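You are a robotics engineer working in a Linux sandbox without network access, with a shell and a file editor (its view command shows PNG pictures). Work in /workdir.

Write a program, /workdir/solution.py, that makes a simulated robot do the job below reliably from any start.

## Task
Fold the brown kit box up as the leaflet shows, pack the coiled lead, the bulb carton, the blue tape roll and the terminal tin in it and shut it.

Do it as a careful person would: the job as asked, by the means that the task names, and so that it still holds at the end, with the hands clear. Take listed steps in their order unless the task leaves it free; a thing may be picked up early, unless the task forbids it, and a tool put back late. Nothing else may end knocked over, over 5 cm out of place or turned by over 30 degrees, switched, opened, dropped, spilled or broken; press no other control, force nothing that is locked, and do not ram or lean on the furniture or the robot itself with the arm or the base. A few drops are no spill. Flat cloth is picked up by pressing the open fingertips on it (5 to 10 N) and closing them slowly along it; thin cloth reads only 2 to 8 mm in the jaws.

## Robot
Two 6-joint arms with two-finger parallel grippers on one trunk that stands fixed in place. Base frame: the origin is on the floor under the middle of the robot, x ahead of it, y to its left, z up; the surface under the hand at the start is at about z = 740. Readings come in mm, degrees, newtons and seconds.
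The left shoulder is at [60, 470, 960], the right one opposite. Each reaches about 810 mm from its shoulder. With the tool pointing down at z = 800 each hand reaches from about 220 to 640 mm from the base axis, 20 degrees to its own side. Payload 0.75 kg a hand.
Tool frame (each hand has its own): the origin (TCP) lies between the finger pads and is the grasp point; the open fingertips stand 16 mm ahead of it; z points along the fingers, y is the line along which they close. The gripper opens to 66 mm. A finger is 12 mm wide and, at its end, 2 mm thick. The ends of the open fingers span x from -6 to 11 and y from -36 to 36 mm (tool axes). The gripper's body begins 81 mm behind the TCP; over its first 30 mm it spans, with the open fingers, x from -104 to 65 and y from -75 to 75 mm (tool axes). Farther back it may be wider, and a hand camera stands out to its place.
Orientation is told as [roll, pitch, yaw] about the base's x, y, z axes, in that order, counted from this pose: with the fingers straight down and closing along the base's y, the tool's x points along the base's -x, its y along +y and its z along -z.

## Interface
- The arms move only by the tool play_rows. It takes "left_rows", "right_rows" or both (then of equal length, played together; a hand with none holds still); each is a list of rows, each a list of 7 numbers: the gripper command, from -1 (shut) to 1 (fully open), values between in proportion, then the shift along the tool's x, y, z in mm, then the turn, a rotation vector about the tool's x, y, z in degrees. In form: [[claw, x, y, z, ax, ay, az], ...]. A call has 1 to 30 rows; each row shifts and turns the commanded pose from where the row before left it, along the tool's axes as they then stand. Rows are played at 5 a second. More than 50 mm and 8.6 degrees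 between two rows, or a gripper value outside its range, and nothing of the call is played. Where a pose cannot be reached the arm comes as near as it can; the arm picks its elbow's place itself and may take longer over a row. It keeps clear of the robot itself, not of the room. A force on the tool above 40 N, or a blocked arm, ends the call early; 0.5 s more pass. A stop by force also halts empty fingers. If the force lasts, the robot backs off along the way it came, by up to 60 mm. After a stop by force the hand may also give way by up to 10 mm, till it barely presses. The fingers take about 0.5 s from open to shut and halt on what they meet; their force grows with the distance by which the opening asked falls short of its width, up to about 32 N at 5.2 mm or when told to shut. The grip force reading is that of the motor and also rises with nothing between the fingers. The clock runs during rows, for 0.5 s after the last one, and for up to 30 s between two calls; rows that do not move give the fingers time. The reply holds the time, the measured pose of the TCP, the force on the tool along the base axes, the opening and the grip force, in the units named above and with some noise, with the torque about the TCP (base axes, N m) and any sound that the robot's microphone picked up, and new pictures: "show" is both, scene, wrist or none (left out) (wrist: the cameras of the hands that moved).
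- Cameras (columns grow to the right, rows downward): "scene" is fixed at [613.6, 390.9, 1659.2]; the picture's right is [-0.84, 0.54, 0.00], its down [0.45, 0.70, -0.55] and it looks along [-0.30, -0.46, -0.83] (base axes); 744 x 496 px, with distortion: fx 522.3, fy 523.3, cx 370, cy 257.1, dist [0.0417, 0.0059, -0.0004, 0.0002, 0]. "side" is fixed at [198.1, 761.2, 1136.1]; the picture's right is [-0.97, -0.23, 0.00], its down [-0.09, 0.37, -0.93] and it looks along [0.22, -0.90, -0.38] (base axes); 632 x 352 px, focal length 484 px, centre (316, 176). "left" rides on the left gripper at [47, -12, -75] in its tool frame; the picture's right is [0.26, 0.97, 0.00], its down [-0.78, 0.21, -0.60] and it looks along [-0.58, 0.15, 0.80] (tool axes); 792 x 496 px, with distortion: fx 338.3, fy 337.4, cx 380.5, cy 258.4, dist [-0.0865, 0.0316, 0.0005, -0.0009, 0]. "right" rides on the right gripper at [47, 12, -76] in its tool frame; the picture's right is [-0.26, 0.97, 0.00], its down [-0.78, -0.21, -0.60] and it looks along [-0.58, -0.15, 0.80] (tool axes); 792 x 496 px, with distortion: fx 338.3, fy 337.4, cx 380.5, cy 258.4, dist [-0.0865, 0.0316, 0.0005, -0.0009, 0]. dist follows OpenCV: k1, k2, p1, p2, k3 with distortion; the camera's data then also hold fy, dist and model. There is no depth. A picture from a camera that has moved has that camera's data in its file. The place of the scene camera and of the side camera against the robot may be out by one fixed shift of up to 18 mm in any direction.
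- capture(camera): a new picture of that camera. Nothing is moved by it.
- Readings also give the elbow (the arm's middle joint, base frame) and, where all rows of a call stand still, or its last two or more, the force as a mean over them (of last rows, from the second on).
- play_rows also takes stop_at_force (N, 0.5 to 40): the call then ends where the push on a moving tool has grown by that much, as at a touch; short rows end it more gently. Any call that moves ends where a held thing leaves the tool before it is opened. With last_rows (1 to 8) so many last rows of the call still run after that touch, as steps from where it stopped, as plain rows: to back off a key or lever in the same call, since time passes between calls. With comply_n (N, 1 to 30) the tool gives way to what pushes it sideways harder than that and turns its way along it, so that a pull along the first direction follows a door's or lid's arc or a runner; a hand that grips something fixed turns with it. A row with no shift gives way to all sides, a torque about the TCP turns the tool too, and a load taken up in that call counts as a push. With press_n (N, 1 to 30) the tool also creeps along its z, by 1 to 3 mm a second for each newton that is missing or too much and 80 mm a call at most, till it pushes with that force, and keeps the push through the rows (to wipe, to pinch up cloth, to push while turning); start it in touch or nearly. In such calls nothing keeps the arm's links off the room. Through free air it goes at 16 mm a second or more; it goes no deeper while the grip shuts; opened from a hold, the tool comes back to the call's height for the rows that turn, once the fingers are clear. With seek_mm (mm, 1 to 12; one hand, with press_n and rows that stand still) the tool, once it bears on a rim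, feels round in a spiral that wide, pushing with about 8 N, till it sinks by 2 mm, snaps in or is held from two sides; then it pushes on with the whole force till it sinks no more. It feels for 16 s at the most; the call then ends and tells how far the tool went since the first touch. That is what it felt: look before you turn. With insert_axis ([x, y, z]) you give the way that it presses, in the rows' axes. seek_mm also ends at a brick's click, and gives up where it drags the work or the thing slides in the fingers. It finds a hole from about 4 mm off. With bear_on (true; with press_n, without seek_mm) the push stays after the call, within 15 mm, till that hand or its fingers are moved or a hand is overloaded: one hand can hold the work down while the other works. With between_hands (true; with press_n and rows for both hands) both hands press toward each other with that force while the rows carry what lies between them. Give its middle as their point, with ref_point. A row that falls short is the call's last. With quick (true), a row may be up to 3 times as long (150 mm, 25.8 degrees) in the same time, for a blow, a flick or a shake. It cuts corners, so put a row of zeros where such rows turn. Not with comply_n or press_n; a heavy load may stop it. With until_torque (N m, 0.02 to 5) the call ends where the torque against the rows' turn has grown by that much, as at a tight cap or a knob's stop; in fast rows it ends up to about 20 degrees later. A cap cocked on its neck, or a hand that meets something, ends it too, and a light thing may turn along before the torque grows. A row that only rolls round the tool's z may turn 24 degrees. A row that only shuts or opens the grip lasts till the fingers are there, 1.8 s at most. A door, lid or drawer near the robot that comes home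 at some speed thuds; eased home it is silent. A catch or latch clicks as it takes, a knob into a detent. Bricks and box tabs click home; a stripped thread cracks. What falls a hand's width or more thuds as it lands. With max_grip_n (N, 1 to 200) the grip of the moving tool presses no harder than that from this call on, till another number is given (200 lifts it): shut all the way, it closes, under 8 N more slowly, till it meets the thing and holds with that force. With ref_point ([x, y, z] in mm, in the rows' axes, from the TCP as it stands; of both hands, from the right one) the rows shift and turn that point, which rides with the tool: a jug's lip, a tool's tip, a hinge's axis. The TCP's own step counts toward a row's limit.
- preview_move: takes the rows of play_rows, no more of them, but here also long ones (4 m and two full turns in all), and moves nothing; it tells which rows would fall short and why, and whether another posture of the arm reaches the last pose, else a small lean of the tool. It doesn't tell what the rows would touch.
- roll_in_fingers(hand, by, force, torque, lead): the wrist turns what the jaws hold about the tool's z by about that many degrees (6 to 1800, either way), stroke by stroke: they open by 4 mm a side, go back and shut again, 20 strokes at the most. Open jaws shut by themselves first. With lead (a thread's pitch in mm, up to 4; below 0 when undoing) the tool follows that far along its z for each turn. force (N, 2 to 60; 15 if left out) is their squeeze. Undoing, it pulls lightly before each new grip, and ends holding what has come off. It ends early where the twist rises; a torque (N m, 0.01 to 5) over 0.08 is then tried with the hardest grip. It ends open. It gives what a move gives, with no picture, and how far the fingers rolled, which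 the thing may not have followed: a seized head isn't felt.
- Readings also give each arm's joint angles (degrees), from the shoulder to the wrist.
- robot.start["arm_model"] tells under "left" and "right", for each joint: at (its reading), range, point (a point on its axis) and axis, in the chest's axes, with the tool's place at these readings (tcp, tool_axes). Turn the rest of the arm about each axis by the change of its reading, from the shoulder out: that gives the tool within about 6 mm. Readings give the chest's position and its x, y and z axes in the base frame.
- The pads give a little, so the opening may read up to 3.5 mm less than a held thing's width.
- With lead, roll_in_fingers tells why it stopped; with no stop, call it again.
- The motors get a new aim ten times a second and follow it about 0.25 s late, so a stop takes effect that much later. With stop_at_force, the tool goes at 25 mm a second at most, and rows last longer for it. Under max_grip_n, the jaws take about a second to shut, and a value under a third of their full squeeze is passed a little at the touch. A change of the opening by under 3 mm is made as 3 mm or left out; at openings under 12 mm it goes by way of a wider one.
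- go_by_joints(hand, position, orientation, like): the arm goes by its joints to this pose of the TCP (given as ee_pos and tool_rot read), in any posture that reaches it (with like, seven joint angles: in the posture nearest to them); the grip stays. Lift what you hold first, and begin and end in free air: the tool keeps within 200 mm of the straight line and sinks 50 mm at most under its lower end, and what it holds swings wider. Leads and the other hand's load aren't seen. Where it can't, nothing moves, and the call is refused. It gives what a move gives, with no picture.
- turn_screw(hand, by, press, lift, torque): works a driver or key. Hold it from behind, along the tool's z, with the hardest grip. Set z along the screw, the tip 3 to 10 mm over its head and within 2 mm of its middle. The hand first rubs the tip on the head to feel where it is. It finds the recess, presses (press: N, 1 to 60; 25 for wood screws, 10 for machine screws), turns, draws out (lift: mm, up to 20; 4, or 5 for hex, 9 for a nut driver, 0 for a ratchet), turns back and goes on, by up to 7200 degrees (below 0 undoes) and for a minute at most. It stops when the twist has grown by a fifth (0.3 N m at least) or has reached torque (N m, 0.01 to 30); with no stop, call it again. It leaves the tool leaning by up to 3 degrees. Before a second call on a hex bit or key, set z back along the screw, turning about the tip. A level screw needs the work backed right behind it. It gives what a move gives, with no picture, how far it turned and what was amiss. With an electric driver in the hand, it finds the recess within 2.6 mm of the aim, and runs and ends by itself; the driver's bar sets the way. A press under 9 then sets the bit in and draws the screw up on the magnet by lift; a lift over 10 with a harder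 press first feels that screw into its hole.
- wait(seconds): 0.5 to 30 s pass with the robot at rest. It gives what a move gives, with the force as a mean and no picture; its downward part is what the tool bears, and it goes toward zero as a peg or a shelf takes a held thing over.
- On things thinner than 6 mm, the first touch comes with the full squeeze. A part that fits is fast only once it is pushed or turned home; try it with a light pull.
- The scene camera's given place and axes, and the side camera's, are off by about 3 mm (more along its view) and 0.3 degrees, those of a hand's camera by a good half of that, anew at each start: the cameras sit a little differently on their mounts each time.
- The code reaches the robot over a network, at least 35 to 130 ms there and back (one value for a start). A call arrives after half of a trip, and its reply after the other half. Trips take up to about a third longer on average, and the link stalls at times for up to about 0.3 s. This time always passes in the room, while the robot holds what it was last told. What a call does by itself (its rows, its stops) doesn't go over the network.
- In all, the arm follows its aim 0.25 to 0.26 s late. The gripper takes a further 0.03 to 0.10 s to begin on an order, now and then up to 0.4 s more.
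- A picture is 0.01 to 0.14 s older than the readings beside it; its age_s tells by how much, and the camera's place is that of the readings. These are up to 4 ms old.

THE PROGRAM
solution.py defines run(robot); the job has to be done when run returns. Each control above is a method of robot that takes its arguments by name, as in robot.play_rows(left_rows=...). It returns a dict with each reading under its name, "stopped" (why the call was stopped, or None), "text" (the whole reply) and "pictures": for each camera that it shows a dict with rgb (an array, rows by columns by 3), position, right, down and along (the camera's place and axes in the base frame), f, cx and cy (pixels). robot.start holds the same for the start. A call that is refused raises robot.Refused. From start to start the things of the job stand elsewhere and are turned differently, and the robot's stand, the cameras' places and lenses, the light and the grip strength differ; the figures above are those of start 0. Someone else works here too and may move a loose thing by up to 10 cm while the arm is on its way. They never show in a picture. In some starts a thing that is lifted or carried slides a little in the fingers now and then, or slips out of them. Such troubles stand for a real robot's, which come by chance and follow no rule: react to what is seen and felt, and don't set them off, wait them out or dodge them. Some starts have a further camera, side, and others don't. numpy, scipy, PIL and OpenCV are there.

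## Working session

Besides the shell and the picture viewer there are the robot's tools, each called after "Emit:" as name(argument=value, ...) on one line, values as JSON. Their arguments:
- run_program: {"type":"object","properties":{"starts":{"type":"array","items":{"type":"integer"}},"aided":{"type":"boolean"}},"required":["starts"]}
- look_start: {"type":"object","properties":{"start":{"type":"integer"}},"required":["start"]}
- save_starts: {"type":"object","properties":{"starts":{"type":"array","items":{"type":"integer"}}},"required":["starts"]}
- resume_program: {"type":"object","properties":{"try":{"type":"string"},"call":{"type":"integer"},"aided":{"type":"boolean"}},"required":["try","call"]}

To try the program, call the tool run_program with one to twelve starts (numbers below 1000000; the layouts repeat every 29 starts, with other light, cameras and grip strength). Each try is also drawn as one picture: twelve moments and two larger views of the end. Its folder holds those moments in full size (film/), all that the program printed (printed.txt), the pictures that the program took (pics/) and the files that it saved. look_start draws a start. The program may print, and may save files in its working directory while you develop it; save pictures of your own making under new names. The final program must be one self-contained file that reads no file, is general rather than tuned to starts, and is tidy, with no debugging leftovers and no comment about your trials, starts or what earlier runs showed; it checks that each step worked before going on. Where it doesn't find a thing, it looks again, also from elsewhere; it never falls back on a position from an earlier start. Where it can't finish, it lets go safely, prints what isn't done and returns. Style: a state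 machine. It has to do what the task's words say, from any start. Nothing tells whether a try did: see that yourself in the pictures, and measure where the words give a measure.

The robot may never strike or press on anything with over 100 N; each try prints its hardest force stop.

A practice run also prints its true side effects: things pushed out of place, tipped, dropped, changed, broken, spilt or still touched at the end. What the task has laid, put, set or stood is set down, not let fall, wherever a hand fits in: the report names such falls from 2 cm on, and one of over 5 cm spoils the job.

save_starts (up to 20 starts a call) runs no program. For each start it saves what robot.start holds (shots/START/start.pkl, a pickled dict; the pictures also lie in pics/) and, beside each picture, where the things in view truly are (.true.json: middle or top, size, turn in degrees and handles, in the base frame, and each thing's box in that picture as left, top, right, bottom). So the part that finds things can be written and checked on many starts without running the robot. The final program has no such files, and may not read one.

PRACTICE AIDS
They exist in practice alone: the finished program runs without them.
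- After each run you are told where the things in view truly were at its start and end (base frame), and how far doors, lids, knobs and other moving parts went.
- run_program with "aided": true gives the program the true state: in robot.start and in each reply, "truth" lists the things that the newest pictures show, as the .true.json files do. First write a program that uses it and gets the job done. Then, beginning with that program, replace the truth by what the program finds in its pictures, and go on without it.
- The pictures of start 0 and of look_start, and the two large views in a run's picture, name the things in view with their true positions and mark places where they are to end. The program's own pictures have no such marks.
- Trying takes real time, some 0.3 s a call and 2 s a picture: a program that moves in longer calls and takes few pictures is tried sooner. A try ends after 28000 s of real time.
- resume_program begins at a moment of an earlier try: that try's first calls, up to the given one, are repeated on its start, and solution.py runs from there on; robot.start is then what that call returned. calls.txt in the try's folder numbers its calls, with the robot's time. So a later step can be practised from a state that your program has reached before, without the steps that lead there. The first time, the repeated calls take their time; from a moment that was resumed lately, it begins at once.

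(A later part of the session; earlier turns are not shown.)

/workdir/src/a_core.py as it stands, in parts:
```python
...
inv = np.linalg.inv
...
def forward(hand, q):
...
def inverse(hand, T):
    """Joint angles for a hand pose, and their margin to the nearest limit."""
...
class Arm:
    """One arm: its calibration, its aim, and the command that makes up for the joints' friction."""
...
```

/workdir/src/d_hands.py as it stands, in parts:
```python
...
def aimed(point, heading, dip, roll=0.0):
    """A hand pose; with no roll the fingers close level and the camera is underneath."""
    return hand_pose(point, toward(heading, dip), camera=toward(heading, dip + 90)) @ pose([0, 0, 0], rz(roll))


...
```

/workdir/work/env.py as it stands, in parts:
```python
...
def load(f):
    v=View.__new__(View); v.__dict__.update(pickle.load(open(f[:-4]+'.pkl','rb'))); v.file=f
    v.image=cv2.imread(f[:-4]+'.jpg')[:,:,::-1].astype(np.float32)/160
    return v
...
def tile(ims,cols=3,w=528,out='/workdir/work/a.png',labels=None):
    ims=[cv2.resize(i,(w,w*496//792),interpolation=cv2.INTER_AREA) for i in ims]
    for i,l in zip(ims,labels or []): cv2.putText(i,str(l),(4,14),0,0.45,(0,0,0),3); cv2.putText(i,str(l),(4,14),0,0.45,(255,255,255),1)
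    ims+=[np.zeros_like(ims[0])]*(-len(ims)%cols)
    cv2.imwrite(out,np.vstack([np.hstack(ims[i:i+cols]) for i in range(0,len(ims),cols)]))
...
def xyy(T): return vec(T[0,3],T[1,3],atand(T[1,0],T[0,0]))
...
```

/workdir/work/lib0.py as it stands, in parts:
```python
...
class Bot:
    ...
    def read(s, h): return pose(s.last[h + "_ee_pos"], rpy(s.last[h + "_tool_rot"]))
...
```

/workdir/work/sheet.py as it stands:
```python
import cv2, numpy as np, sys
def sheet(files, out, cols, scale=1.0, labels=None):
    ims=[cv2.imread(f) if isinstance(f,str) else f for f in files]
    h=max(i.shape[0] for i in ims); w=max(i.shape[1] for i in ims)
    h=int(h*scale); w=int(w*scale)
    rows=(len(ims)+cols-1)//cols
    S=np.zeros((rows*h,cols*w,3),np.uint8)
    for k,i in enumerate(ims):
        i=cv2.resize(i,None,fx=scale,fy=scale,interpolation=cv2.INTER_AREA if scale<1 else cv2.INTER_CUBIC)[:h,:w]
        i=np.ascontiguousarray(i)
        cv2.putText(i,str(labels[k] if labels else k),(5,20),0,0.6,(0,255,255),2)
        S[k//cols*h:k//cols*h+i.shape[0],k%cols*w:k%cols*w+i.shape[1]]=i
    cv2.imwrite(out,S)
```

```bash
cd /workdir/work; cat > t.py <<'E'
exec(open('env.py').read())
for d in sorted(glob.glob('/workdir/runs/052_*'))+sorted(glob.glob('/workdir/runs/050_*')):
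    f=d+'/ck_05.pkl'
    if not os.path.exists(f): continue
    st=pickle.load(open(f,'rb')); D=st['data']; a=Arm.__new__(Arm); a.__dict__.update(st['arms']['right'])
    edge,box=D['edge'],D['box']
    pivot, lever = (inv(edge) @ box)[0, 3], min(36, edge[0, 3] - 212)
    press = box @ aimed([pivot + lever, 50, 8], -45, 60, 90)
    q=inverse('right',inv(a.base)@press)[0]-a.offset
    T=forward('right',q)
    print(d[-11:],'edge',xyy(edge),'pivot %.1f lever %.1f'%(pivot,lever),'aim',press[:3,3],'reading',T[:3,3],q, 'short' if 'fell short' in open(d+'/dev.txt').read().split('[06')[0] else '')
E
python3 t.py; grep -n "crease_front" ../runs/052_start83/trace.txt | head -3;  grep -n "crease_front" ../runs/052_start66/trace.txt | head -24 | cut -c1-170
```

```text
052_start59 edge [240.4   0.    0.1] pivot 75.8 lever 28.4 aim [213.7 -51.4 748. ] reading [217.1 -47.5 751.5] [ 55.6  36.6 102.9  45.7  44.5 -25.3] 
052_start60 edge [239.4   0.   -0.1] pivot 75.2 lever 27.4 aim [213.5 -53.9 748. ] reading [216.2 -51.1 749.4] [ 55.9  36.  104.3  45.4  42.9 -22. ] 
052_start61 edge [245.9   0.    0.2] pivot 75.2 lever 33.9 aim [212.  -47.4 748. ] reading [211.9 -49.7 750.6] [ 56.   36.2 104.   46.4  44.1 -22.8] 
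052_start62 edge [245.9   0.    0.1] pivot 75.8 lever 33.9 aim [213.7 -55.  748. ] reading [206.1 -62.6 744.3] [ 56.8  36.1 104.6  41.6  44.7 -26.7] short
052_start64 edge [242.9   0.    0.2] pivot 72.8 lever 30.9 aim [212.  -48.1 748. ] reading [213.6 -47.5 751.8] [ 55.8  36.4 103.6  47.   44.3 -27.9] 
052_start65 edge [244.9   0.    0.2] pivot 76.4 lever 32.9 aim [213.3 -45.1 748. ] reading [205.1 -49.4 744.6] [ 57.8  37.6 101.4  40.7  45.9 -20.6] 
052_start66 edge [248.4   0.   -0.3] pivot 78.4 lever 36.0 aim [211.6 -46.2 748. ] reading [212.4 -43.6 751.7] [ 56.4  36.1 104.1  47.7  42.6 -24.2] 
052_start67 edge [248.4   0.   -0.3] pivot 74.4 lever 36.0 aim [212.2 -53.  748. ] reading [206.1 -51.7 748. ] [ 56.9  36.1 104.5  45.1  43.5 -23.1] 
052_start76 edge [245.7   0.   -0.5] pivot 75.1 lever 33.7 aim [210.4 -46.5 748. ] reading [206.1 -46.3 744.8] [ 58.   36.2 104.5  44.8  41.2 -23.4] 
052_start83 edge [248.8   0.   -0.7] pivot 76.7 lever 36.0 aim [214.1 -54.4 748. ] reading [203.6 -56.3 744.3] [ 57.6  36.4 103.9  41.9  44.2 -27.2] short
052_start85 edge [246.2   0.   -0.2] pivot 74.1 lever 34.2 aim [211.1 -45.9 748. ] reading [214.6 -46.3 751.2] [ 56.1  35.7 105.1  48.3  41.6 -20.5] 
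/050_start0 edge [246.5   0.   -0.2] pivot 74.9 lever 34.5 aim [210.3 -44.7 748. ] reading [207.5 -45.2 750. ] [ 57.   36.  104.5  47.2  42.5 -19.9] 
/050_start3 edge [245.3   0.   -0.1] pivot 75.6 lever 33.3 aim [212.3 -49.4 748. ] reading [209.8 -50.5 751.1] [ 56.1  36.1 104.2  46.4  44.3 -23.2] 
/050_start8 edge [247.8   0.   -0.5] pivot 75.3 lever 35.8 aim [210.7 -48.7 748. ] reading [209.9 -46.2 751.8] [ 56.5  35.6 105.2  48.4  42.  -24.3] 
214:  233 crease_front.go._send | B [111.3  48.3  81.3] m[0. 0. 0.] w0.0
215:   TROUBLE 233 a hand fell short ['crease_front', 'go', 'move', '_send']
223:  241 crease_front.lay_over_edge.look.views_from.go._send | F [  26.7 -154.2  203.1] m[0.9 0.7 3.1] w66.0
101:  115 crease_front.go._send | B [111.3  47.2  11.5] m[-3.  -2.8  3.5] w0.0
102:  116 crease_front.settle._send | B [114.4  48.    8.4] m[ 0.1 -2.   0.4] w0.0
103:  117 crease_front.settle._send | B [115.2  51.1   6.9] m[ 0.8  1.1 -1.1] w0.0
104:  118 crease_front.settle._send | B [114.4  51.2   7.2] m[ 0.   1.2 -0.8] w0.0
105:  119 crease_front.settle._send | B [113.7  52.    6.4] m[-0.6  2.  -1.6] w0.0
106:  120 crease_front.settle._send | B [114.7  50.3   7. ] m[ 0.3  0.3 -1. ] w0.0
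107:  121 crease_front.shift._send | B [116.   49.4  -9.6] m[ 1.6 -0.6 -0.6] w0.0
108:  122 crease_front.settle._send | B [115.5  49.5 -10. ] m[ 1.2 -0.5 -1. ] w0.0
109:  123 crease_front.settle._send | B [114.9  49.7 -10. ] m[ 0.5 -0.3 -1.1] w0.0
110:  124 crease_front.catch.go._send | F [ -21.  -197.7   33.1] m[-1.1  1.7  1. ] w54.4
111:  125 crease_front.catch.settle._send | F [ -20.6 -197.6   32.7] m[-0.8  1.8  0.5] w54.4
112:  126 crease_front.catch.settle._send | F [ -20.3 -199.6   31.8] m[-0.5 -0.2 -0.3] w54.4
113:  127 crease_front.catch._send | F [ -22.6 -138.4   32.7] m[-2.8 -1.   0.5] w54.4
114:  128 crease_front.catch.settle._send | F [ -22.1 -137.2   32. ] m[-2.3  0.2 -0.1] w54.4
115:  129 crease_front.catch.settle._send | F [ -20.4 -136.9   30.3] m[-0.6  0.5 -1.9] w54.4
116:  130 crease_front.catch.settle._send | F [ -17.5 -137.4   31.2] m[ 2.4 -0.  -1. ] w54.4
117:  131 crease_front.catch.settle._send | F [ -17.8 -137.1   32.5] m[2.  0.3 0.3] w54.4
118:  132 crease_front.catch.settle._send | F [ -19.4 -136.5   33.6] m[0.5 0.9 1.4] w54.4
119:  133 crease_front.catch.pinch.grip._send | F [ -20.6 -136.3   33.4] m[-0.7  1.1  1.2] w1.6
120:  134 crease_front._send | F [ -28.8 -136.9    2.4] m[-3.8  0.9  2.5] w1.6 | B [114.5  52.8  20.4] m[ 0.1  2.8 -2.6] w0.0
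121:  135 crease_front.go._send | B [ 27.1 154.3 201.1] m[-0.4 -0.7  1.1] w65.6
122:  136 crease_front.crank._send | F [ -27.3 -135.7    2.3] m[-2.3  2.   2.3] w1.6
```

```bash
cd /workdir; grep -v "stops so far" runs/052_start76/dev.txt | sed -n '/^\[10 /,$p' | cut -c1-220; sed -n '/^\[11 /,$p' runs/052_start76/trace.txt | cut -c1-150; echo; sed -n '/^\[11 /,/^\[12 /p' runs/052_start85/trace.txt | cut -c1-150 | tail -22
```

```text
[10 @290 562s] fold the back ears in
   look 318: moved [-3.5  0.4  0.3] err [-1.4  0.2 -0.3] ['363/0.007'] | Sn=88 Sf=88 EnF=82 EfF=79 EnB=80 EfB=81 top=18
[11 @318 631s] roll the front wall in
   STOPPED 340 stopped in row 3 (right hand): the held thing left the tool; the commanded pose is now the measured one
   TROUBLE 340 stopped in row 3 (right hand): the held thing left the tool; the commanded pose is now the measured one ['roll_in', 'stroke', 'move', '_send']
   look 351: moved [-1.5  0.8  0.3] err [-2.  -0.1 -0. ] front~42 top~35 inner~0 ['282/0.007'] | Sn=88 Sf=90 EnF=86 EfF=88 EnB=80 EfB=80 front=51 top=58 inner=23
[11 @318 631s] roll the front wall in
  319 roll_in.raise_front.hold.go._send | B [  6.4  56.3 132.7] m[-3.3 -0.2  1.3] w0.0
  320 roll_in.raise_front.hold.go._send | B [-2.6 24.8 15.8] m[-2.6 -1.2 -0.7] w0.0
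  321 roll_in.raise_front.hold.settle._send | B [ 0.4 26.1 13.5] m[ 0.4  0.1 -3. ] w0.0
  322 roll_in.raise_front.hold.settle._send | B [ 2.8 27.5 12.5] m[ 2.8  1.5 -4. ] w0.0
  323 roll_in.raise_front.hold.settle._send | B [ 0.5 25.3 16.4] m[ 0.5 -0.7 -0.1] w0.0
  324 roll_in.raise_front.hold._send | B [-0.7 24.5  4.2] m[-0.7 -1.5  2.7] w0.0
  325 roll_in.raise_front.hold.bear._send | B [-1.2 24.1  4.2] m[-1.2 -1.9  2.7] w0.0
  326 roll_in.raise_front.take_box.go._send | F [  -0.1 -188.6   25.2] m[-0.1  2.3  1.7] w57.8
  327 roll_in.raise_front.take_box.settle._send | F [  -0.1 -190.1   22.9] m[-0.1  0.7 -0.7] w57.8
  328 roll_in.raise_front.take_box._send | F [  -0.3 -157.5   25.6] m[-0.3  1.3  2. ] w57.8
  329 roll_in.raise_front.take_box.settle._send | F [  -0.9 -157.6   24.6] m[-0.9  1.2  1. ] w57.8
  330 roll_in.raise_front.take_box.pinch.grip._send | F [  -1.8 -158.4   23.6] m[-1.8  0.4  0. ] w1.4
  331 roll_in.raise_front._send | F [  0.7 -84.5  79.2] m[ 0.7 -2.2 -3.3] w1.4
  333 roll_in.raise_front._send | F [   1.  -119.3   71.6] m[1.  2.5 0.5] w1.4
  334 roll_in.raise_front.let_go.grip._send | F [   0.5 -120.2   74.1] m[0.5 1.7 2.9] w66.0
  335 roll_in.raise_front.let_go._send | F [  -1.5 -123.6  118.1] m[2.4 0.6 2.2] w66.0
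  336 roll_in.go._send | F [ -14.6 -164.9   46.2] m[0.4 3.1 2.2] w14.0
  337 roll_in.stroke._send | F [-15.3 -77.7  63.3] m[-0.3 -1.6  0.7] w55.4
  338 roll_in.stroke._send | F [-14.5 -68.6  36.3] m[ 0.5 -2.1  1. ] w55.3
  339 roll_in.stroke._send | F [-15.7 -70.6  28.8] m[-0.7 -1.9  3. ] w41.0
   STOPPED 340 stopped in row 3 (right hand): the held thing left the tool; the commanded pose is now the measured one
  340 roll_in.stroke._send | F [-16.  -74.8  21.5] m[0. 0. 0.] w28.6
   TROUBLE 340 stopped in row 3 (right hand): the held thing left the tool; the commanded pose is now the measured one ['roll_in', 'stroke', 'move', '
  341 _rec.recover.release_all.bear._send | B [-2.7 19.7  6.9] m[-2.7 -6.3  5.4] w0.0
  342 _rec.recover.release_all.grip._send | B [-3.3 18.9  7.8] m[-3.3 -7.1  6.3] w14.0
  343 _rec.recover.release_all._send | B [-3.8 33.7 66. ] m[ -5.4 -10.5  23.4] w14.0
  344 _rec.recover.release_all.bear._send | F [-16.4 -74.6  21.9] m[-0.4  0.3  0.4] w28.6
  345 _rec.recover.release_all.grip._send | F [-16.2 -74.1  22.4] m[-0.2  0.8  0.9] w42.7
  346 _rec.recover.release_all._send | F [-17.9 -89.4  66.7] m[-1.7 -0.8  2.4] w42.6
  347 _rec.recover.look.views_from.go._send | F [  23.2 -154.3  203.2] m[0.6 0.6 3.2] w66.0
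  349 _rec.recover.look.views_from.go._send | B [ 21.2 111.5 188.4] m[-3.4 -3.9 20.6] w65.9
  350 _rec.recover.look.views_from.go._send | B [ 35.4 151.9 217.2] m[-1.9 -2.9 17.2] w65.9
   look 351: moved [-1.5  0.8  0.3] err [-2.  -0.1 -0. ] front~42 top~35 inner~0 ['282/0.007'] | Sn=88 Sf=90 EnF=86 EfF=88 EnB=80 EfB=80 front=51 top=

  322 roll_in.raise_front.take_box.settle._send | F [  -0.6 -191.    24.3] m[-0.6 -0.2  0.7] w57.7
  323 roll_in.raise_front.take_box._send | F [  -2.6 -159.    25.7] m[-2.6 -0.2  2.1] w57.7
  324 roll_in.raise_front.take_box.settle._send | F [  -0.9 -158.8   23. ] m[-0.9 -0.  -0.5] w57.7
  325 roll_in.raise_front.take_box.pinch.grip._send | F [  -0.3 -157.3   22.9] m[-0.3  1.5 -0.7] w1.2
  326 roll_in.raise_front._send | F [ -0.6 -83.2  79.8] m[-0.6 -0.8 -2.7] w1.2
  328 roll_in.raise_front._send | F [  -0.4 -119.3   70.2] m[-0.4  2.5 -0.9] w1.2
  329 roll_in.raise_front.let_go.grip._send | F [  -2.4 -120.6   72.7] m[-2.4  1.2  1.6] w66.1
  330 roll_in.raise_front.let_go._send | F [  -6.7 -122.2  117.2] m[-2.8  2.1  1.3] w66.1
  331 roll_in.go._send | F [ -15.8 -165.6   44.7] m[-0.8  2.4  0.7] w14.2
  332 roll_in.stroke._send | F [-19.7 -76.6  63.2] m[-4.7 -0.5  0.7] w55.7
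  333 roll_in.stroke._send | F [-18.9 -67.   37. ] m[-3.9 -0.6  1.7] w56.0
  334 roll_in.stroke._send | F [-18.7 -69.7  28.2] m[-3.7 -1.   2.4] w40.6
  335 roll_in.stroke._send | F [-18.3 -73.2  20.5] m[-3.3 -0.1  0.3] w27.8
  336 roll_in.stroke._send | F [-18.5 -76.8  18. ] m[-3.5  1.9  1.9] w18.3
  337 roll_in._send | F [-18.9 -76.2  16.3] m[-3.9 -0.2  5.3] w19.4
  338 roll_in.grip._send | F [-19.7 -77.   16.5] m[-4.7 -1.   5.5] w16.8
  339 roll_in._send | F [-20.2 -80.1  16.6] m[-5.2 -2.5  2.6] w9.3
   TEXT 340 heard: click, click
  340 roll_in._send | F [-20.2 -81.7  15.4] m[-5.2 -0.3  1.4] w7.5
  341 roll_in.grip._send | F [-18.3 -81.5  14.5] m[-3.3 -0.1  0.5] w30.4
  342 roll_in.shift._send | F [-18.3 -80.2  81. ] m[-3.3  1.2  2. ] w30.4
[12 @342 678s] latch the front wall
```

```bash
cd /workdir; for s in 67 ; do sed -n '/^\[21 /,/^\[22_1 /p' runs/052_start$s/trace.txt | grep -v "settle\._send" | sed 's/Sf=.*EnB=[0-9]*?*//; s/Sn=.*EfB=[0-9]*?*//' | cut -c1-170; done
```

```text
[21 @495 1001s] lift the lid
  496 lift_lid.look.views_from.go._send | F [  29.1 -155.3  200.9] m[-1.2 -0.3  0.9] w66.0
  498 lift_lid.look.views_from.go._send | B [ 30.6 258.7 181.8] m[ 0.4  1.2 -2.3] w66.0
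  499 lift_lid.look.views_from.go._send | B [ 29.4 305.9 196. ] m[-0.2  0.9 -4. ] w66.0
   look 500: moved [ 0.8  1.4 -0.4] err [-5.1  1.3 -0.5] flap~47 ['353/0.009'] |  front=90 top=84 inner=95 flap=47 Wf=90 Wn=92
  501 lift_lid.hold_by_tin.hold.go._send | F [ 29.3  -1.5 127.9] m[-2.3 -0.5  0.8] w0.0
  502 lift_lid.hold_by_tin.hold.go._send | F [30.3 33.4 38.4] m[-1.5 -2.1  0.9] w0.0
  508 lift_lid.hold_by_tin.hold._send | F [29.8 36.3 26.4] m[-2.   0.8  3.9] w0.0
  509 lift_lid.hold_by_tin.hold.bear._send | F [29.6 36.7 26.4] m[-2.2  1.2  3.9] w0.0
  510 lift_lid.go._send | B [ -1.5 337.3  43.2] m[-1.5 -1.4 -2.8] w28.0
  513 lift_lid._send | B [ -2.  312.3  16.9] m[-2.  -0.7  1.6] w28.0
  514 lift_lid.pinch.grip._send | B [ -2.8 313.   16.2] m[-2.8  0.   0.9] w1.3
  515 lift_lid._send | B [  2.6 208.  193.2] m[ 2.6 -2.4 -0.6] w1.3
  516 lift_lid._send | B [ -0.1 263.3 144.2] m[-0.1 -0.  -1.7] w1.3
  517 lift_lid.let_go.grip._send | B [ -0.1 263.4 144.1] m[-0.1  0.1 -1.8] w66.0
  518 lift_lid.let_go._send | B [  0.2 273.9 188.4] m[ 0.2  2.  -1.7] w66.0
[22 @518 1053s] shut the box
  519 shut.push_lid.go._send | B [ -2.5 319.4  68.4] m[-2.5 -0.4 -1.3] w0.0
      true [ 6.1 -0.2 -0.5] tilt 0  front=90 top=80 inner=99 back=15 lid=13? flap=39 Wf=90? Wn=92?
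  521 shut.push_lid._send | B [ -2.1  80.8 157. ] m[-2.1  3.2 -2.4] w0.0
      true [ 6.1 -0.2  0.5] tilt 0  front=90? top=80? inner=99 back=38 lid=74 flap=39 Wf=90 Wn=92
  523 shut.push_lid._send | B [-17.9  65.2 157.5] m[-17.9  13.7   2.8] w0.0
      true [ 0.2 -7.3  3.5] tilt 0  front=90? top=80? inner=99 back=42 lid=73 flap=39 Wf=90 Wn=92
  525 shut.push_lid.let_up.bear._send | F [22.2 32.4 26.3] m[-9.6 -3.1  3.8] w0.0
      true [ 0.2 -7.3  4.5] tilt 0  front=90? top=80? inner=99 back=44 lid=72 flap=39 Wf=90 Wn=92
  527 shut.push_lid.let_up.shift._send | F [30.4 32.1 40.5] m[-1.4 -3.5 -2. ] w0.0
      true [ 10.3 -20.2   3.5] tilt 0  front=90? top=80? inner=99 back=43 lid=72 flap=39 Wf=90 Wn=92
  529 shut.push_lid._send | F [   1.4 -169.   111.6] m[1.4 1.  1.6] w0.0
      true [ 10.3 -21.2   3.5] tilt 0  front=90 top=80 inner=99 back=43? lid=72 flap=39 Wf=90 Wn=92
  531 shut.push_lid._send | B [-5.4 -9.2 93.7] m[-5.4  3.3 -2.3] w0.0
      true [  16.2 -122.1    4.5] tilt 0  front=90 top=80 inner=99 back=41 lid=64 flap=39? Wf=90 Wn=92
  537 shut.look.views_from.go._send | F [  26.1 -156.6  192.1] m[-1.4  0.2  3. ] w65.8
  538 shut.look.views_from.go._send | F [  30.4 -155.3  202.4] m[-0.9 -0.3  2.4] w65.8
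  540 shut.look.views_from.go._send | F [  30.2 -236.6  279.8] m[-1.8 -1.6 -0.2] w65.8
   look 541: moved [ 9.8 22.1 -6.9] err [  5.6 153.2 -11.4] ['51/0.025'] |  front=90? top=80 inner=99? back=39 lid=61 flap=39 Wf=90 Wn=92
  542 shut.go._send | F [ -2.7 -68.9 120.9] m[-2.7 -0.6  4.6] w49.7
      true [  32.7 -205.8   11.4] tilt 0  front=90? top=80 inner=99? back=26 lid=38 flap=44 Wf=90 Wn=92
  549 shut.stroke._send | F [  2.5 -63.  104.3] m[ 2.5  3.7 -0.3] w38.8
      true [  35.9 -222.5   10.4] tilt 0  front=90? top=80 inner=99? back=21 lid=37 flap=48 Wf=90 Wn=92
  551 shut._send | B [ -1.3 102.1  41.2] m[-1.3  0.1 -3.8] w0.0
      true [  35.9 -222.5   10.4] tilt 0  front=90? top=80 inner=99? back=17 lid=32 flap=48 Wf=90 Wn=92
  555 shut._send | B [-1.3 87.4 46.9] m[-1.3  0.4  1.9] w0.0
      true [  35.9 -222.5   10.4] tilt 0  front=90? top=80 inner=99? back=17 lid=32 flap=48 Wf=90 Wn=92
  557 shut.stroke._send | F [  2.2 -54.6  98.7] m[ 2.2  0.8 -0.4] w26.6
      true [  35.9 -222.5   10.4] tilt 0  front=90? top=80 inner=99? back=17 lid=32 flap=48 Wf=90 Wn=92
  560 shut.stroke._send | F [ -0.3 -61.3  81. ] m[-0.3 -0.2  0.9] w26.6
      true [  35.9 -222.5   10.4] tilt 0  front=90? top=80 inner=99? back=17 lid=32 flap=48 Wf=90 Wn=92
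  562 shut.stroke._send | F [ -1.  -64.2  77.2] m[-1.   1.5  3.4] w23.8
      true [  35.9 -222.5   10.4] tilt 0  front=90? top=80 inner=99? back=17 lid=32 flap=48 Wf=90 Wn=92
  564 shut.stroke._send | F [ -0.4 -81.9  51. ] m[-0.4  0.   0. ] w39.7
      true [  35.9 -222.5   10.4] tilt 0  front=90? top=80? inner=99 back=17 lid=32 flap=48 Wf=90 Wn=92
  567 shut.let_go.grip._send | B [-2.4 85.9 46.3] m[-2.4 -1.1  1.3] w0.0
      true [  35.9 -222.5   10.4] tilt 0  front=90? top=80? inner=99 back=17 lid=32 flap=48 Wf=90 Wn=92
  569 shut.let_go._send | B [  1.2 120.8  75.5] m[ 1.2 -0.7  1.6] w0.0
      true [  35.9 -222.5   10.4] tilt 0  front=90? top=80? inner=99 back=17 lid=32 flap=47 Wf=90 Wn=92
  571 shut.shift._send | F [ -0.6 -81.6  77.4] m[-0.6  0.3  1.5] w39.7
      true [  35.9 -222.5   10.4] tilt 0  front=90? top=80 inner=99? back=17 lid=32 flap=47 Wf=90 Wn=92
  573 shut.look.views_from.go._send | F [  48.6 -153.7  201.3] m[-1.3  0.   1.3] w65.5
  575 shut.look.views_from.go._send | B [ 10.2 215.3 197.8] m[ 0.   1.6 -2.2] w65.8
  577 shut.look.views_from.go._send | F [  59.3 -232.6  281.3] m[-0.8  0.4  1.3] w65.5
  579 shut.look.views_from.go._send | B [  1.1 295.5 277.7] m[ 1.2  2.5 -2.3] w65.8
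  581 shut.look.views_from.go._send | F [  66.7 -282.2  332.6] m[0.1 0.5 2.6] w65.5
  583 shut.look.views_from.go._send | B [ -6.3 347.7 326.9] m[ 0.3  5.  -3.1] w65.8
   look 584: moved [  29.6 -221.7    9.9] err [-6.1  1.9 -0.5] lid~26 ['129/0.207', '150/0.166', '603/0.033'] |  front=90 top=80 inner=99 back=17 lid=32 flap=47 Wf=90 Wn=
   TROUBLE 584 the lid doesn't stay shut ['shut']
  585 _rec.recover.release_all.grip._send | B [ 62.7 567.6 328.3] m[ 1.2  5.5 -1.7] w65.8
  586 _rec.recover.release_all.grip._send | F [ 26.  -66.2 334.4] m[0.  0.2 4.4] w65.5
  587 _rec.recover.look.views_from.go._send | F [  21.  -154.6  204. ] m[-2.1  0.2  4. ] w65.5
  589 _rec.recover.look.views_from.go._send | B [ 33.7 216.6 197.1] m[-3.2  1.8 -2.9] w65.8
   look 590: moved [ 0.1 -0.3 -0.1] err [-6.   1.6 -0.5] lid~31 ['394/0.020'] |  front=90 top=80 inner=99 back=17 lid=32 flap=47 Wf=90 Wn=92
[22_1 @590 1168s] shut the box
```

```bash
cd /workdir; for s in 61 59 66 85 60 64 65; do echo == $s; grep -A1 "^\[21 " runs/052_start$s/dev.txt | tail -1 | sed 's/.*|//'; sed -n '/^\[22 /,/^\[22_1 /p' runs/052_start$s/trace.txt | grep -A1 "push_lid" | grep true | sed 's/tilt 0//; s/S[fn]=[0-9?]*//g; s/E[fn]F=[0-9?]*//g; s/front=90?*//; s/W[fn]=[0-9?]*//g' | sed -n '1p;2p;3p;$p' | cut -c1-170; done; cd work; ls ../runs/052_start67/v | grep snap | head -8; cat snap.py
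```

```text
== 61
 Sf=90 Sn=90 EfF=90 EnF=90 EfB=80 EnB=79 front=90 top=93 inner=86 flap=47 Wf=94 Wn=90
      true [ 2.8  3.8 -0.2]      EfB=82 EnB=81  top=83 inner=96 back=12 lid=17? flap=40  
      true [ 2.8  2.8 -0.2]      EfB=86 EnB=86  top=83? inner=96 back=48 lid=62 flap=40  
      true [-1.3 -1.2  1.8]      EfB=96 EnB=96  top=83? inner=96 back=51 lid=66 flap=40  
      true [   0.4 -129.2   -0.2]      EfB=86 EnB=85  top=83 inner=96 back=41 lid=54 flap=40?  
== 59
 Sf=90 Sn=89 EfF=90 EnF=90 EfB=81 EnB=80 front=90 top=84 inner=95 flap=47 Wf=93 Wn=90
      true [-3.2 -0.2 -0.6]      EfB=83 EnB=80  top=82 inner=97 back=15 lid=11 flap=38  
      true [-3.2 -0.2 -0.6]      EfB=88 EnB=88  top=82? inner=97 back=66 lid=40 flap=38  
      true [-3.2 -0.2 -0.6]      EfB=88 EnB=88  top=82? inner=97 back=75 lid=40 flap=38  
      true [-3.2 -0.2 -0.6]      EfB=89? EnB=88?  top=82 inner=97 back=90 lid=67 flap=38  
== 66
 Sf=90 Sn=90 EfF=90 EnF=90 EfB=80 EnB=80 front=90 top=85 inner=94 flap=46 Wf=90 Wn=92
      true [ 5.  -0.6  0.5]      EfB=83 EnB=81  top=83 inner=96 back=16 lid=12? flap=39  
      true [ 5.  -0.6  0.5]      EfB=89 EnB=89  top=83? inner=96 back=76 lid=25 flap=39  
      true [ 5.  -0.6  0.5]      EfB=89 EnB=89  top=83? inner=96 back=86 lid=25 flap=39  
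      true [ 5.  -0.6  0.5]      EfB=89? EnB=89?  top=83 inner=96 back=90 lid=65 flap=39  
== 85
 Sn=89 Sf=89 EnF=90 EfF=90 EnB=80 EfB=80? front=90 top=84 inner=95 flap=47 Wn=92 Wf=94
      true [ 2.4 -0.1  0. ]      EnB=82 EfB=82  top=82 inner=97 back=18 lid=11? flap=39  
      true [ 2.4 -0.1  0. ]      EnB=88 EfB=82?  top=82 inner=97 back=75 lid=28 flap=39  
      true [ 2.4 -0.1  0. ]      EnB=89 EfB=82?  top=82 inner=97 back=84 lid=28 flap=39  
      true [ 2.4 -0.1  0. ]      EnB=89? EfB=89?  top=82 inner=97 back=90 lid=65 flap=39  
== 60
 Sf=90 Sn=90 EfF=90 EnF=90 EfB=79 EnB=80 front=90 top=82 inner=97 flap=46 Wf=94 Wn=89
      true [-3.  -0.8  0. ]      EfB=82 EnB=83  top=80 inner=99 back=16 lid=13? flap=38  
      true [-3.  -0.8  0. ]      EfB=88 EnB=88  top=80? inner=99 back=72 lid=32 flap=38  
      true [-3.  -0.8  0. ]      EfB=89 EnB=89  top=80? inner=99 back=82 lid=32 flap=38  
      true [-4.  -1.8  0. ]      EfB=89? EnB=89?  top=80 inner=99 back=90 lid=67 flap=38  
== 64
 Sf=90 Sn=90 EfF=90 EnF=90 EfB=79 EnB=80 front=90 top=86 inner=94 flap=46 Wf=94 Wn=90
      true [-0.3  3.1 -1. ]      EfB=82 EnB=82  top=81 inner=98 back=16 lid=13? flap=38  
      true [-0.3  3.1 -1. ]      EfB=88 EnB=88  top=81? inner=98 back=74 lid=29 flap=38  
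      true [-0.3  2.1 -1. ]      EfB=89 EnB=89  top=81? inner=98 back=83 lid=29 flap=38  
      true [-1.3  3.1 -1. ]      EfB=89? EnB=89?  top=81 inner=98 back=90 lid=65 flap=38  
== 65
 Sf=90 Sn=90 EfF=90 EnF=90 EfB=79 EnB=82 front=90 top=84 inner=95 flap=46 Wf=92 Wn=93
      true [ 2.3  2.9 -1. ]      EfB=81 EnB=82  top=82 inner=97 back=15 lid=10 flap=38  
      true [ 2.3  2.9 -1. ]      EfB=88 EnB=88  top=82? inner=97 back=75 lid=28 flap=38  
      true [ 2.3  2.9 -1. ]      EfB=89 EnB=89  top=82? inner=97 back=84 lid=28 flap=38  
      true [ 2.3  2.9 -1. ]      EfB=89? EnB=89?  top=82 inner=97 back=90 lid=66 flap=38  
0519_snap-go_right.jpg
0521_snap-push_lid_right.jpg
0523_snap-push_lid_right.jpg
0525_snap-bear_left.jpg
0527_snap-shift_left.jpg
0529_snap-push_lid_left.jpg
0531_snap-push_lid_right.jpg
0542_snap-go_left.jpg
"""snap.py RUN PATTERN [first [count [step]]]"""
from env import *
fs=sorted(glob.glob(f'{rundir(sys.argv[1])}/v/*{sys.argv[2]}*.jpg')); a=[int(x) for x in sys.argv[3:]]+[0,6,1][len(sys.argv)-3:]
fs=fs[a[0]::a[2]][:a[1]]; tile([cv2.imread(f) for f in fs],3 if len(fs)!=4 else 2,528,labels=[os.path.basename(f) for f in fs])
```

```bash
cd /workdir/work; python3 - <<'E'
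from env import *
fs=[glob.glob(f'/workdir/runs/052_start{s}/v/{n}*')[0] for s,n in ((67,'0525'),(67,'0529'),(67,'0521'),(67,'0519'))]
tile([cv2.imread(f) for f in fs],2,700,labels=[f[-40:] for f in fs])
E
grep -n "Sf=" ../runs/052_start67/trace.txt | sed -n '/true/p' | head -4 | cut -c1-200; grep "true" ../runs/052_start61/trace.txt | grep tilt | head -4 | cut -c1-200
```

```text
500:      true [ 6.1 -0.2 -0.5] tilt 0 Sf=89 Sn=89 EfF=90? EnF=90 EfB=82 EnB=79 front=90 top=80 inner=99 back=15 lid=13? flap=39 Wf=90? Wn=92?
502:      true [ 6.1 -0.2  0.5] tilt 0 Sf=89? Sn=89 EfF=90? EnF=90 EfB=85 EnB=85 front=90? top=80? inner=99 back=38 lid=74 flap=39 Wf=90 Wn=92
504:      true [ 0.2 -7.3  3.5] tilt 0 Sf=89? Sn=89 EfF=90? EnF=90 EfB=105 EnB=104 front=90? top=80? inner=99 back=42 lid=73 flap=39 Wf=90 Wn=92
506:      true [ 0.2 -7.3  4.5] tilt 0 Sf=89? Sn=89 EfF=90? EnF=90 EfB=114 EnB=111 front=90? top=80? inner=99 back=44 lid=72 flap=39 Wf=90 Wn=92
      true [ 2.8  3.8 -0.2] tilt 0 Sf=89 Sn=89 EfF=90? EnF=90 EfB=82 EnB=81 front=90 top=83 inner=96 back=12 lid=17? flap=40 Wf=94? Wn=90?
      true [ 2.8  2.8 -0.2] tilt 0 Sf=89? Sn=89 EfF=90? EnF=90 EfB=86 EnB=86 front=90? top=83? inner=96 back=48 lid=62 flap=40 Wf=94 Wn=90
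      true [-1.3 -1.2  1.8] tilt 0 Sf=89? Sn=89 EfF=90? EnF=90 EfB=96 EnB=96 front=90? top=83? inner=96 back=51 lid=66 flap=40 Wf=94 Wn=90
      true [-0.3 -5.2  1.8] tilt 0 Sf=89? Sn=89 EfF=90? EnF=90 EfB=99 EnB=102 front=90? top=83? inner=96 back=51 lid=65 flap=40 Wf=94 Wn=90
```

View /workdir/work/a.png

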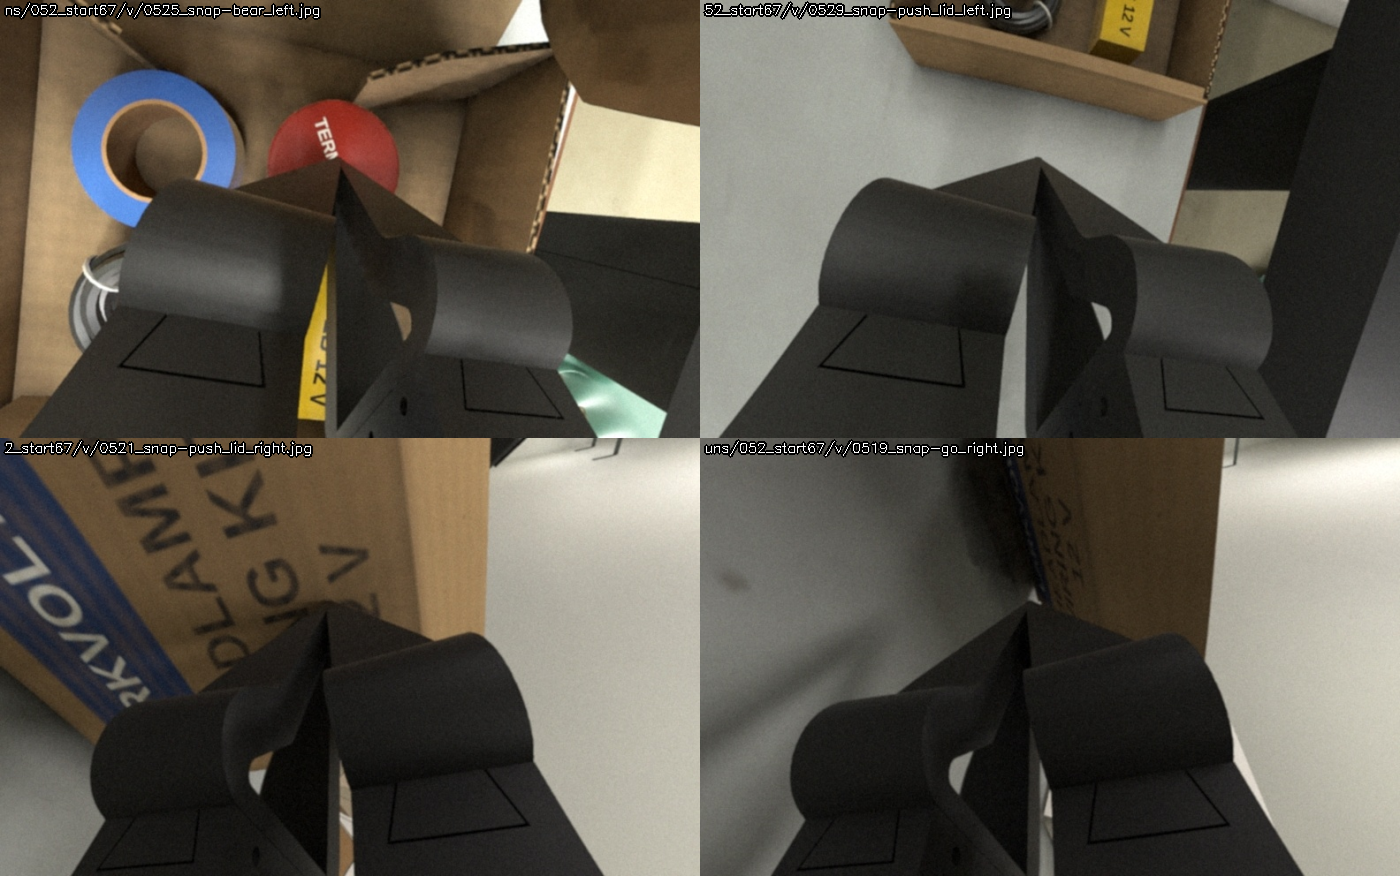

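```bash
cd /workdir; f(){ sed -n '/^\[22 /,/^\[22_1 /p' runs/052_start$1/trace.txt | sed -n '/shut.look/,$p' | grep -v "settle\._send" | sed 's/tilt 0//; s/S[fn]=[0-9?]*//g; s/E[fn][FB]=[0-9?]*//g; s/front=90?*//; s/W[fn]=[0-9?]*//g; s/   */ /g' | paste -sd' ' | sed 's/ \([0-9][0-9][0-9] [a-z_]\)/\n\1/g' | cut -c1-230 | head -$2; }; f 59 22; echo; f 66 14; echo; f 60 14; echo; f 64 14
```

```text
632 shut.look.views_from.go._send | F [ 25.4 -157.3 188.6] m[-1.9 -0.5 -0.5] w66.0 
633 shut.look.views_from.go._send | F [ 29.6 -156.8 200.4] m[-1.5 -1.8 0.4] w66.0  look 634: moved [-0. 1.6 -0.4] err [3.2 1.8 0.2] ['158/0.010'] | top=82 inner=97 back=90 lid=67 flap=38  
635 shut.go._send | F [ -0.1 -68.6 114.5] m[-0.1 -0.3 -1.7] w49.6  true [-3.2 -1.8 -0.2] top=82 inner=97 back=90 lid=66 flap=39  
637 shut.stroke._send | F [ -1.6 -67.6 105.3] m[-1.6 -0.9 0.7] w38.8  true [-3.2 -1.8 -0.2] top=82 inner=97 back=90? lid=72 flap=50  
639 shut._send | B [ 2.8 99.3 42.7] m[ 2.8 -2.7 -2.3] w0.0  true [-3.2 -1.8 -0.2] top=82 inner=97 back=87 lid=72 flap=50  
643 shut._send | B [-3.4 89.9 44.1] m[-3.4 2.9 -0.9] w0.0  true [-3.2 -1.8 -0.2] top=82 inner=97 back=87 lid=71 flap=50  
645 shut.stroke._send | F [ -7.9 -63.3 96.5] m[-7.9 -7.9 -2.6] w24.8  true [-6.2 0.1 -0.2] top=82 inner=97 back=87 lid=79 flap=74  
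649 shut.stroke._send | F [ -6.8 -57.9 97.9] m[-6.8 3.2 17.8] w24.5  true [-7.3 6.1 1.8] front=89 top=82 inner=97 back=86 lid=79 flap=79   TROUBLE
650 the flap doesn't go in ['shut'] 
651 _rec.recover.release_all.grip._send | B [-15. 102.7 38.1] m[-15. 15.7 -6.9] w11.9 
652 _rec.recover.release_all._send | B [ -1. 120.4 75.7] m[-1. -1.1 1.8] w13.9 
653 _rec.recover.release_all.grip._send | F [ 11.2 -51.7 78.6] m[11.2 9.4 -1.5] w40.6 
654 _rec.recover.release_all._send | F [ -0.4 -97.5 106.2] m[-0.4 0.4 0.2] w40.6 
655 _rec.recover.look.views_from.go._send | F [ 31.1 -157.1 199.1] m[-1.1 -2.1 -0.9] w65.6 
657 _rec.recover.look.views_from.go._send | B [ 26.4 305.6 201.2] m[-1.4 0.6 1.2] w66.0  look 658: moved [ 7.1 25.3 3.1] err [0.8 2.9 0.3] lid~58 ['157/0.005'] | top=82 inner=97 back=51 lid=51 flap=47  [22_1 @658 1228s] shut the b


533 shut.look.views_from.go._send | F [ 23.9 -159.8 192.9] m[-1.2 -2.9 3.8] w66.0 
534 shut.look.views_from.go._send | F [ 26.2 -157.2 203.8] m[-2.3 -2.2 3.8] w66.0  look 535: moved [ 0.7 1.8 -0.4] err [-4.3 2.4 -0.8] ['190/0.010'] | top=83 inner=96 back=90 lid=68 flap=39  
536 shut.go._send | F [ -1.8 -69.5 119.5] m[-1.8 -1.2 3.2] w49.2  true [ 4.3 -2.4 0.8] top=83 inner=96 back=90 lid=68 flap=39  
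540 shut.stroke._send | F [ -0.2 -66.3 107.4] m[-0.2 0.4 2.8] w41.6  true [ 4.3 -2.4 0.8] top=83 inner=96 back=90? lid=69 flap=44  
542 shut._send | B [ 3.4 102.9 45.4] m[3.4 0.9 0.4] w0.0  true [ 4.3 -2.4 0.8] top=83 inner=96 back=89 lid=70 flap=44  
545 shut._send | B [-1.8 89.2 42.6] m[-1.8 2.2 -2.4] w0.0  true [ 4.3 -2.4 0.8] top=83 inner=96 back=90 lid=69 flap=46  
547 shut.stroke._send | F [ -5.1 -60.3 100.4] m[-5.1 -4.9 1.3] w24.8  true [ 2.3 -3.3 -0.2] top=83 inner=96 back=87 lid=72 flap=100  
551 shut.stroke._send | F [ 2.3 -58.1 81.6] m[2.3 2.9 1.5] w26.4  true [ 4.3 -3.4 1.8] top=83 inner=96 back=87 lid=78 flap=115  
553 shut.stroke._send | F [ 0.9 -66.2 76.9] m[ 0.9 -0.5 3.1] w22.8  true [ 4.3 -4.4 0.8] top=83 inner=96 back=87 lid=81 flap=93  
555 shut.stroke._send | F [ 0.1 -82. 53.2] m[ 0.1 -0.1 2.3] w39.6  true [ 4.3 -5.4 0.8] top=83 inner=96 back=88 lid=92 flap=88  
558 shut.let_go.grip._send | B [-3.3 87.5 42.1] m[-3.3 0.5 -2.9] w0.0  true [ 4.3 -5.4 0.8] top=83 inner=96 back=88 lid=92 flap=88  
560 shut.let_go._send | B [ -0.6 122.5 73.3] m[-0.6 1.1 -0.7] w0.0  true [ 4.3 -5.4 0.8] top=83 inner=96 back=88 lid=92 flap=88  
562 shut.shift._send | F [ 0.8 -82.3 77.8] m[ 0.8 -0.4 1.9] w39.6  true [ 4.3 -5.4 0.8] top=83 inner=96 back=88 lid=92 flap=88  


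642 shut.look.views_from.go._send | F [ 27.9 -159. 186.6] m[ 1.5 -2.2 -2.5] w65.9 
643 shut.look.views_from.go._send | F [ 31.1 -157.1 199.5] m[ 1.1 -2.1 -0.5] w65.9  look 644: moved [ 0.9 0.4 -0.5] err [ 5. 2.2 -0.5] ['189/0.010'] | top=80 inner=99 back=90 lid=67 flap=38  
645 shut.go._send | F [ -0.8 -69.9 113.4] m[-0.8 -1.6 -2.9] w49.3  true [-4.9 -2.3 0.5] top=80 inner=99 back=90 lid=67 flap=38  
650 shut.stroke._send | F [ -0.9 -68.2 105.4] m[-0.9 -1.5 0.8] w41.4  true [-4.9 -2.3 0.5] top=80 inner=99 back=90? lid=69 flap=48  
652 shut._send | B [ 3.2 103.6 43.4] m[ 3.2 1.6 -1.6] w0.0  true [-4.9 -2.3 0.5] top=80 inner=99 back=90 lid=69 flap=48  
656 shut._send | B [-1.6 86.7 45.2] m[-1.6 -0.3 0.2] w0.0  true [-4.9 -2.3 0.5] top=80 inner=99 back=90 lid=69 flap=48  
658 shut.stroke._send | F [ -5. -62.9 97.6] m[-5. -7.5 -1.5] w25.9  true [-4.9 -2.3 -0.5] top=80 inner=99 back=88 lid=72 flap=96  
662 shut.stroke._send | F [ 4.2 -59.9 78.9] m[ 4.2 1.2 -1.3] w25.6  true [-2.9 -3.2 1.5] top=80 inner=99 back=87 lid=79 flap=113  
664 shut.stroke._send | F [ 3.3 -66.8 71.3] m[ 3.3 -1.1 -2.5] w22.3  true [-3.9 -3.2 0.5] top=80 inner=99 back=88 lid=83 flap=93  
666 shut.stroke._send | F [ 2.4 -83.3 48.7] m[ 2.4 -1.4 -2.2] w40.3  true [-3.9 -4.2 0.5] top=80 inner=99 back=88 lid=93 flap=87  
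669 shut.let_go.grip._send | B [-2.5 85.7 44. ] m[-2.5 -1.3 -1. ] w0.0  true [-3.9 -4.2 0.5] top=80 inner=99 back=88 lid=94 flap=86  
671 shut.let_go._send | B [ -0.5 117. 75. ] m[-0.5 -4.5 1.1] w0.0  true [-3.9 -4.2 0.5] top=80 inner=99 back=88 lid=94 flap=86  
673 shut.shift._send | F [ 3. -83.5 73.8] m[ 3. -1.6 -2.1] w40.3  true [-3.9 -4.2 0.5] top=80 inner=99 back=88 lid=94 flap=86  


570 shut.look.views_from.go._send | F [ 25.5 -153.3 192.4] m[-0.8 3.5 3.3] w66.0 
571 shut.look.views_from.go._send | F [ 29.3 -152. 201.4] m[-0.6 3. 1.4] w66.0  look 572: moved [ 0.2 2.7 -0.5] err [ 1.5 -0.3 0.5] ['167/0.010'] | top=81 inner=98 back=90 lid=67 flap=38  
573 shut.go._send | F [ -1.5 -65.4 116.4] m[-1.5 2.9 0.1] w50.2  true [-1.5 0.4 -0.5] top=81 inner=98 back=90 lid=66 flap=38  
578 shut.stroke._send | F [ -2.2 -65.6 106.2] m[-2.2 1.1 1.6] w40.9  true [-1.5 0.4 -0.5] top=81 inner=98 back=90? lid=70 flap=50  
580 shut._send | B [ 0.1 100.9 48. ] m[ 0.1 -1.1 3. ] w0.0  true [-1.5 0.4 -0.5] top=81 inner=98 back=88 lid=71 flap=51  
583 shut._send | B [-2.2 87.9 45.3] m[-2.2 0.9 0.3] w0.0  true [-1.5 0.4 -0.5] top=81 inner=98 back=88 lid=70 flap=51  
585 shut.stroke._send | F [ -5.5 -57.1 98.7] m[-5.5 -1.7 -0.4] w27.1  true [-1.5 0.4 -0.5] top=81 inner=98 back=86 lid=72 flap=102  
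589 shut.stroke._send | F [ 0.4 -59.4 81. ] m[0.4 1.7 0.8] w28.1  true [-1.5 0.4 0.5] top=81 inner=98 back=86 lid=79 flap=105  
591 shut.stroke._send | F [ -1. -63.9 73.9] m[-1. 1.8 0.1] w22.4  true [-1.5 0.4 -0.5] top=81 inner=98 back=87 lid=83 flap=93  
593 shut.stroke._send | F [ -1.2 -78.8 51.6] m[-1.2 3.1 0.6] w40.6  true [-1.5 -0.6 -0.5] top=81 inner=98 back=88 lid=93 flap=87  
596 shut.let_go.grip._send | B [-3.5 86.7 43.5] m[-3.5 -0.3 -1.5] w0.0  true [-1.5 -0.6 -0.5] top=81 inner=98 back=88 lid=93 flap=87  
598 shut.let_go._send | B [ -1.1 120.4 75.5] m[-1.1 -1.1 1.5] w0.0  true [-1.5 -0.6 -0.5] top=81 inner=98 back=88 lid=93 flap=87  
600 shut.shift._send | F [ 0.2 -79.9 75.6] m[ 0.2 2. -0.4] w40.3  true [-1.5 -0.6 -0.5] top=81 inner=98 back=88 lid=93 flap=87  
```

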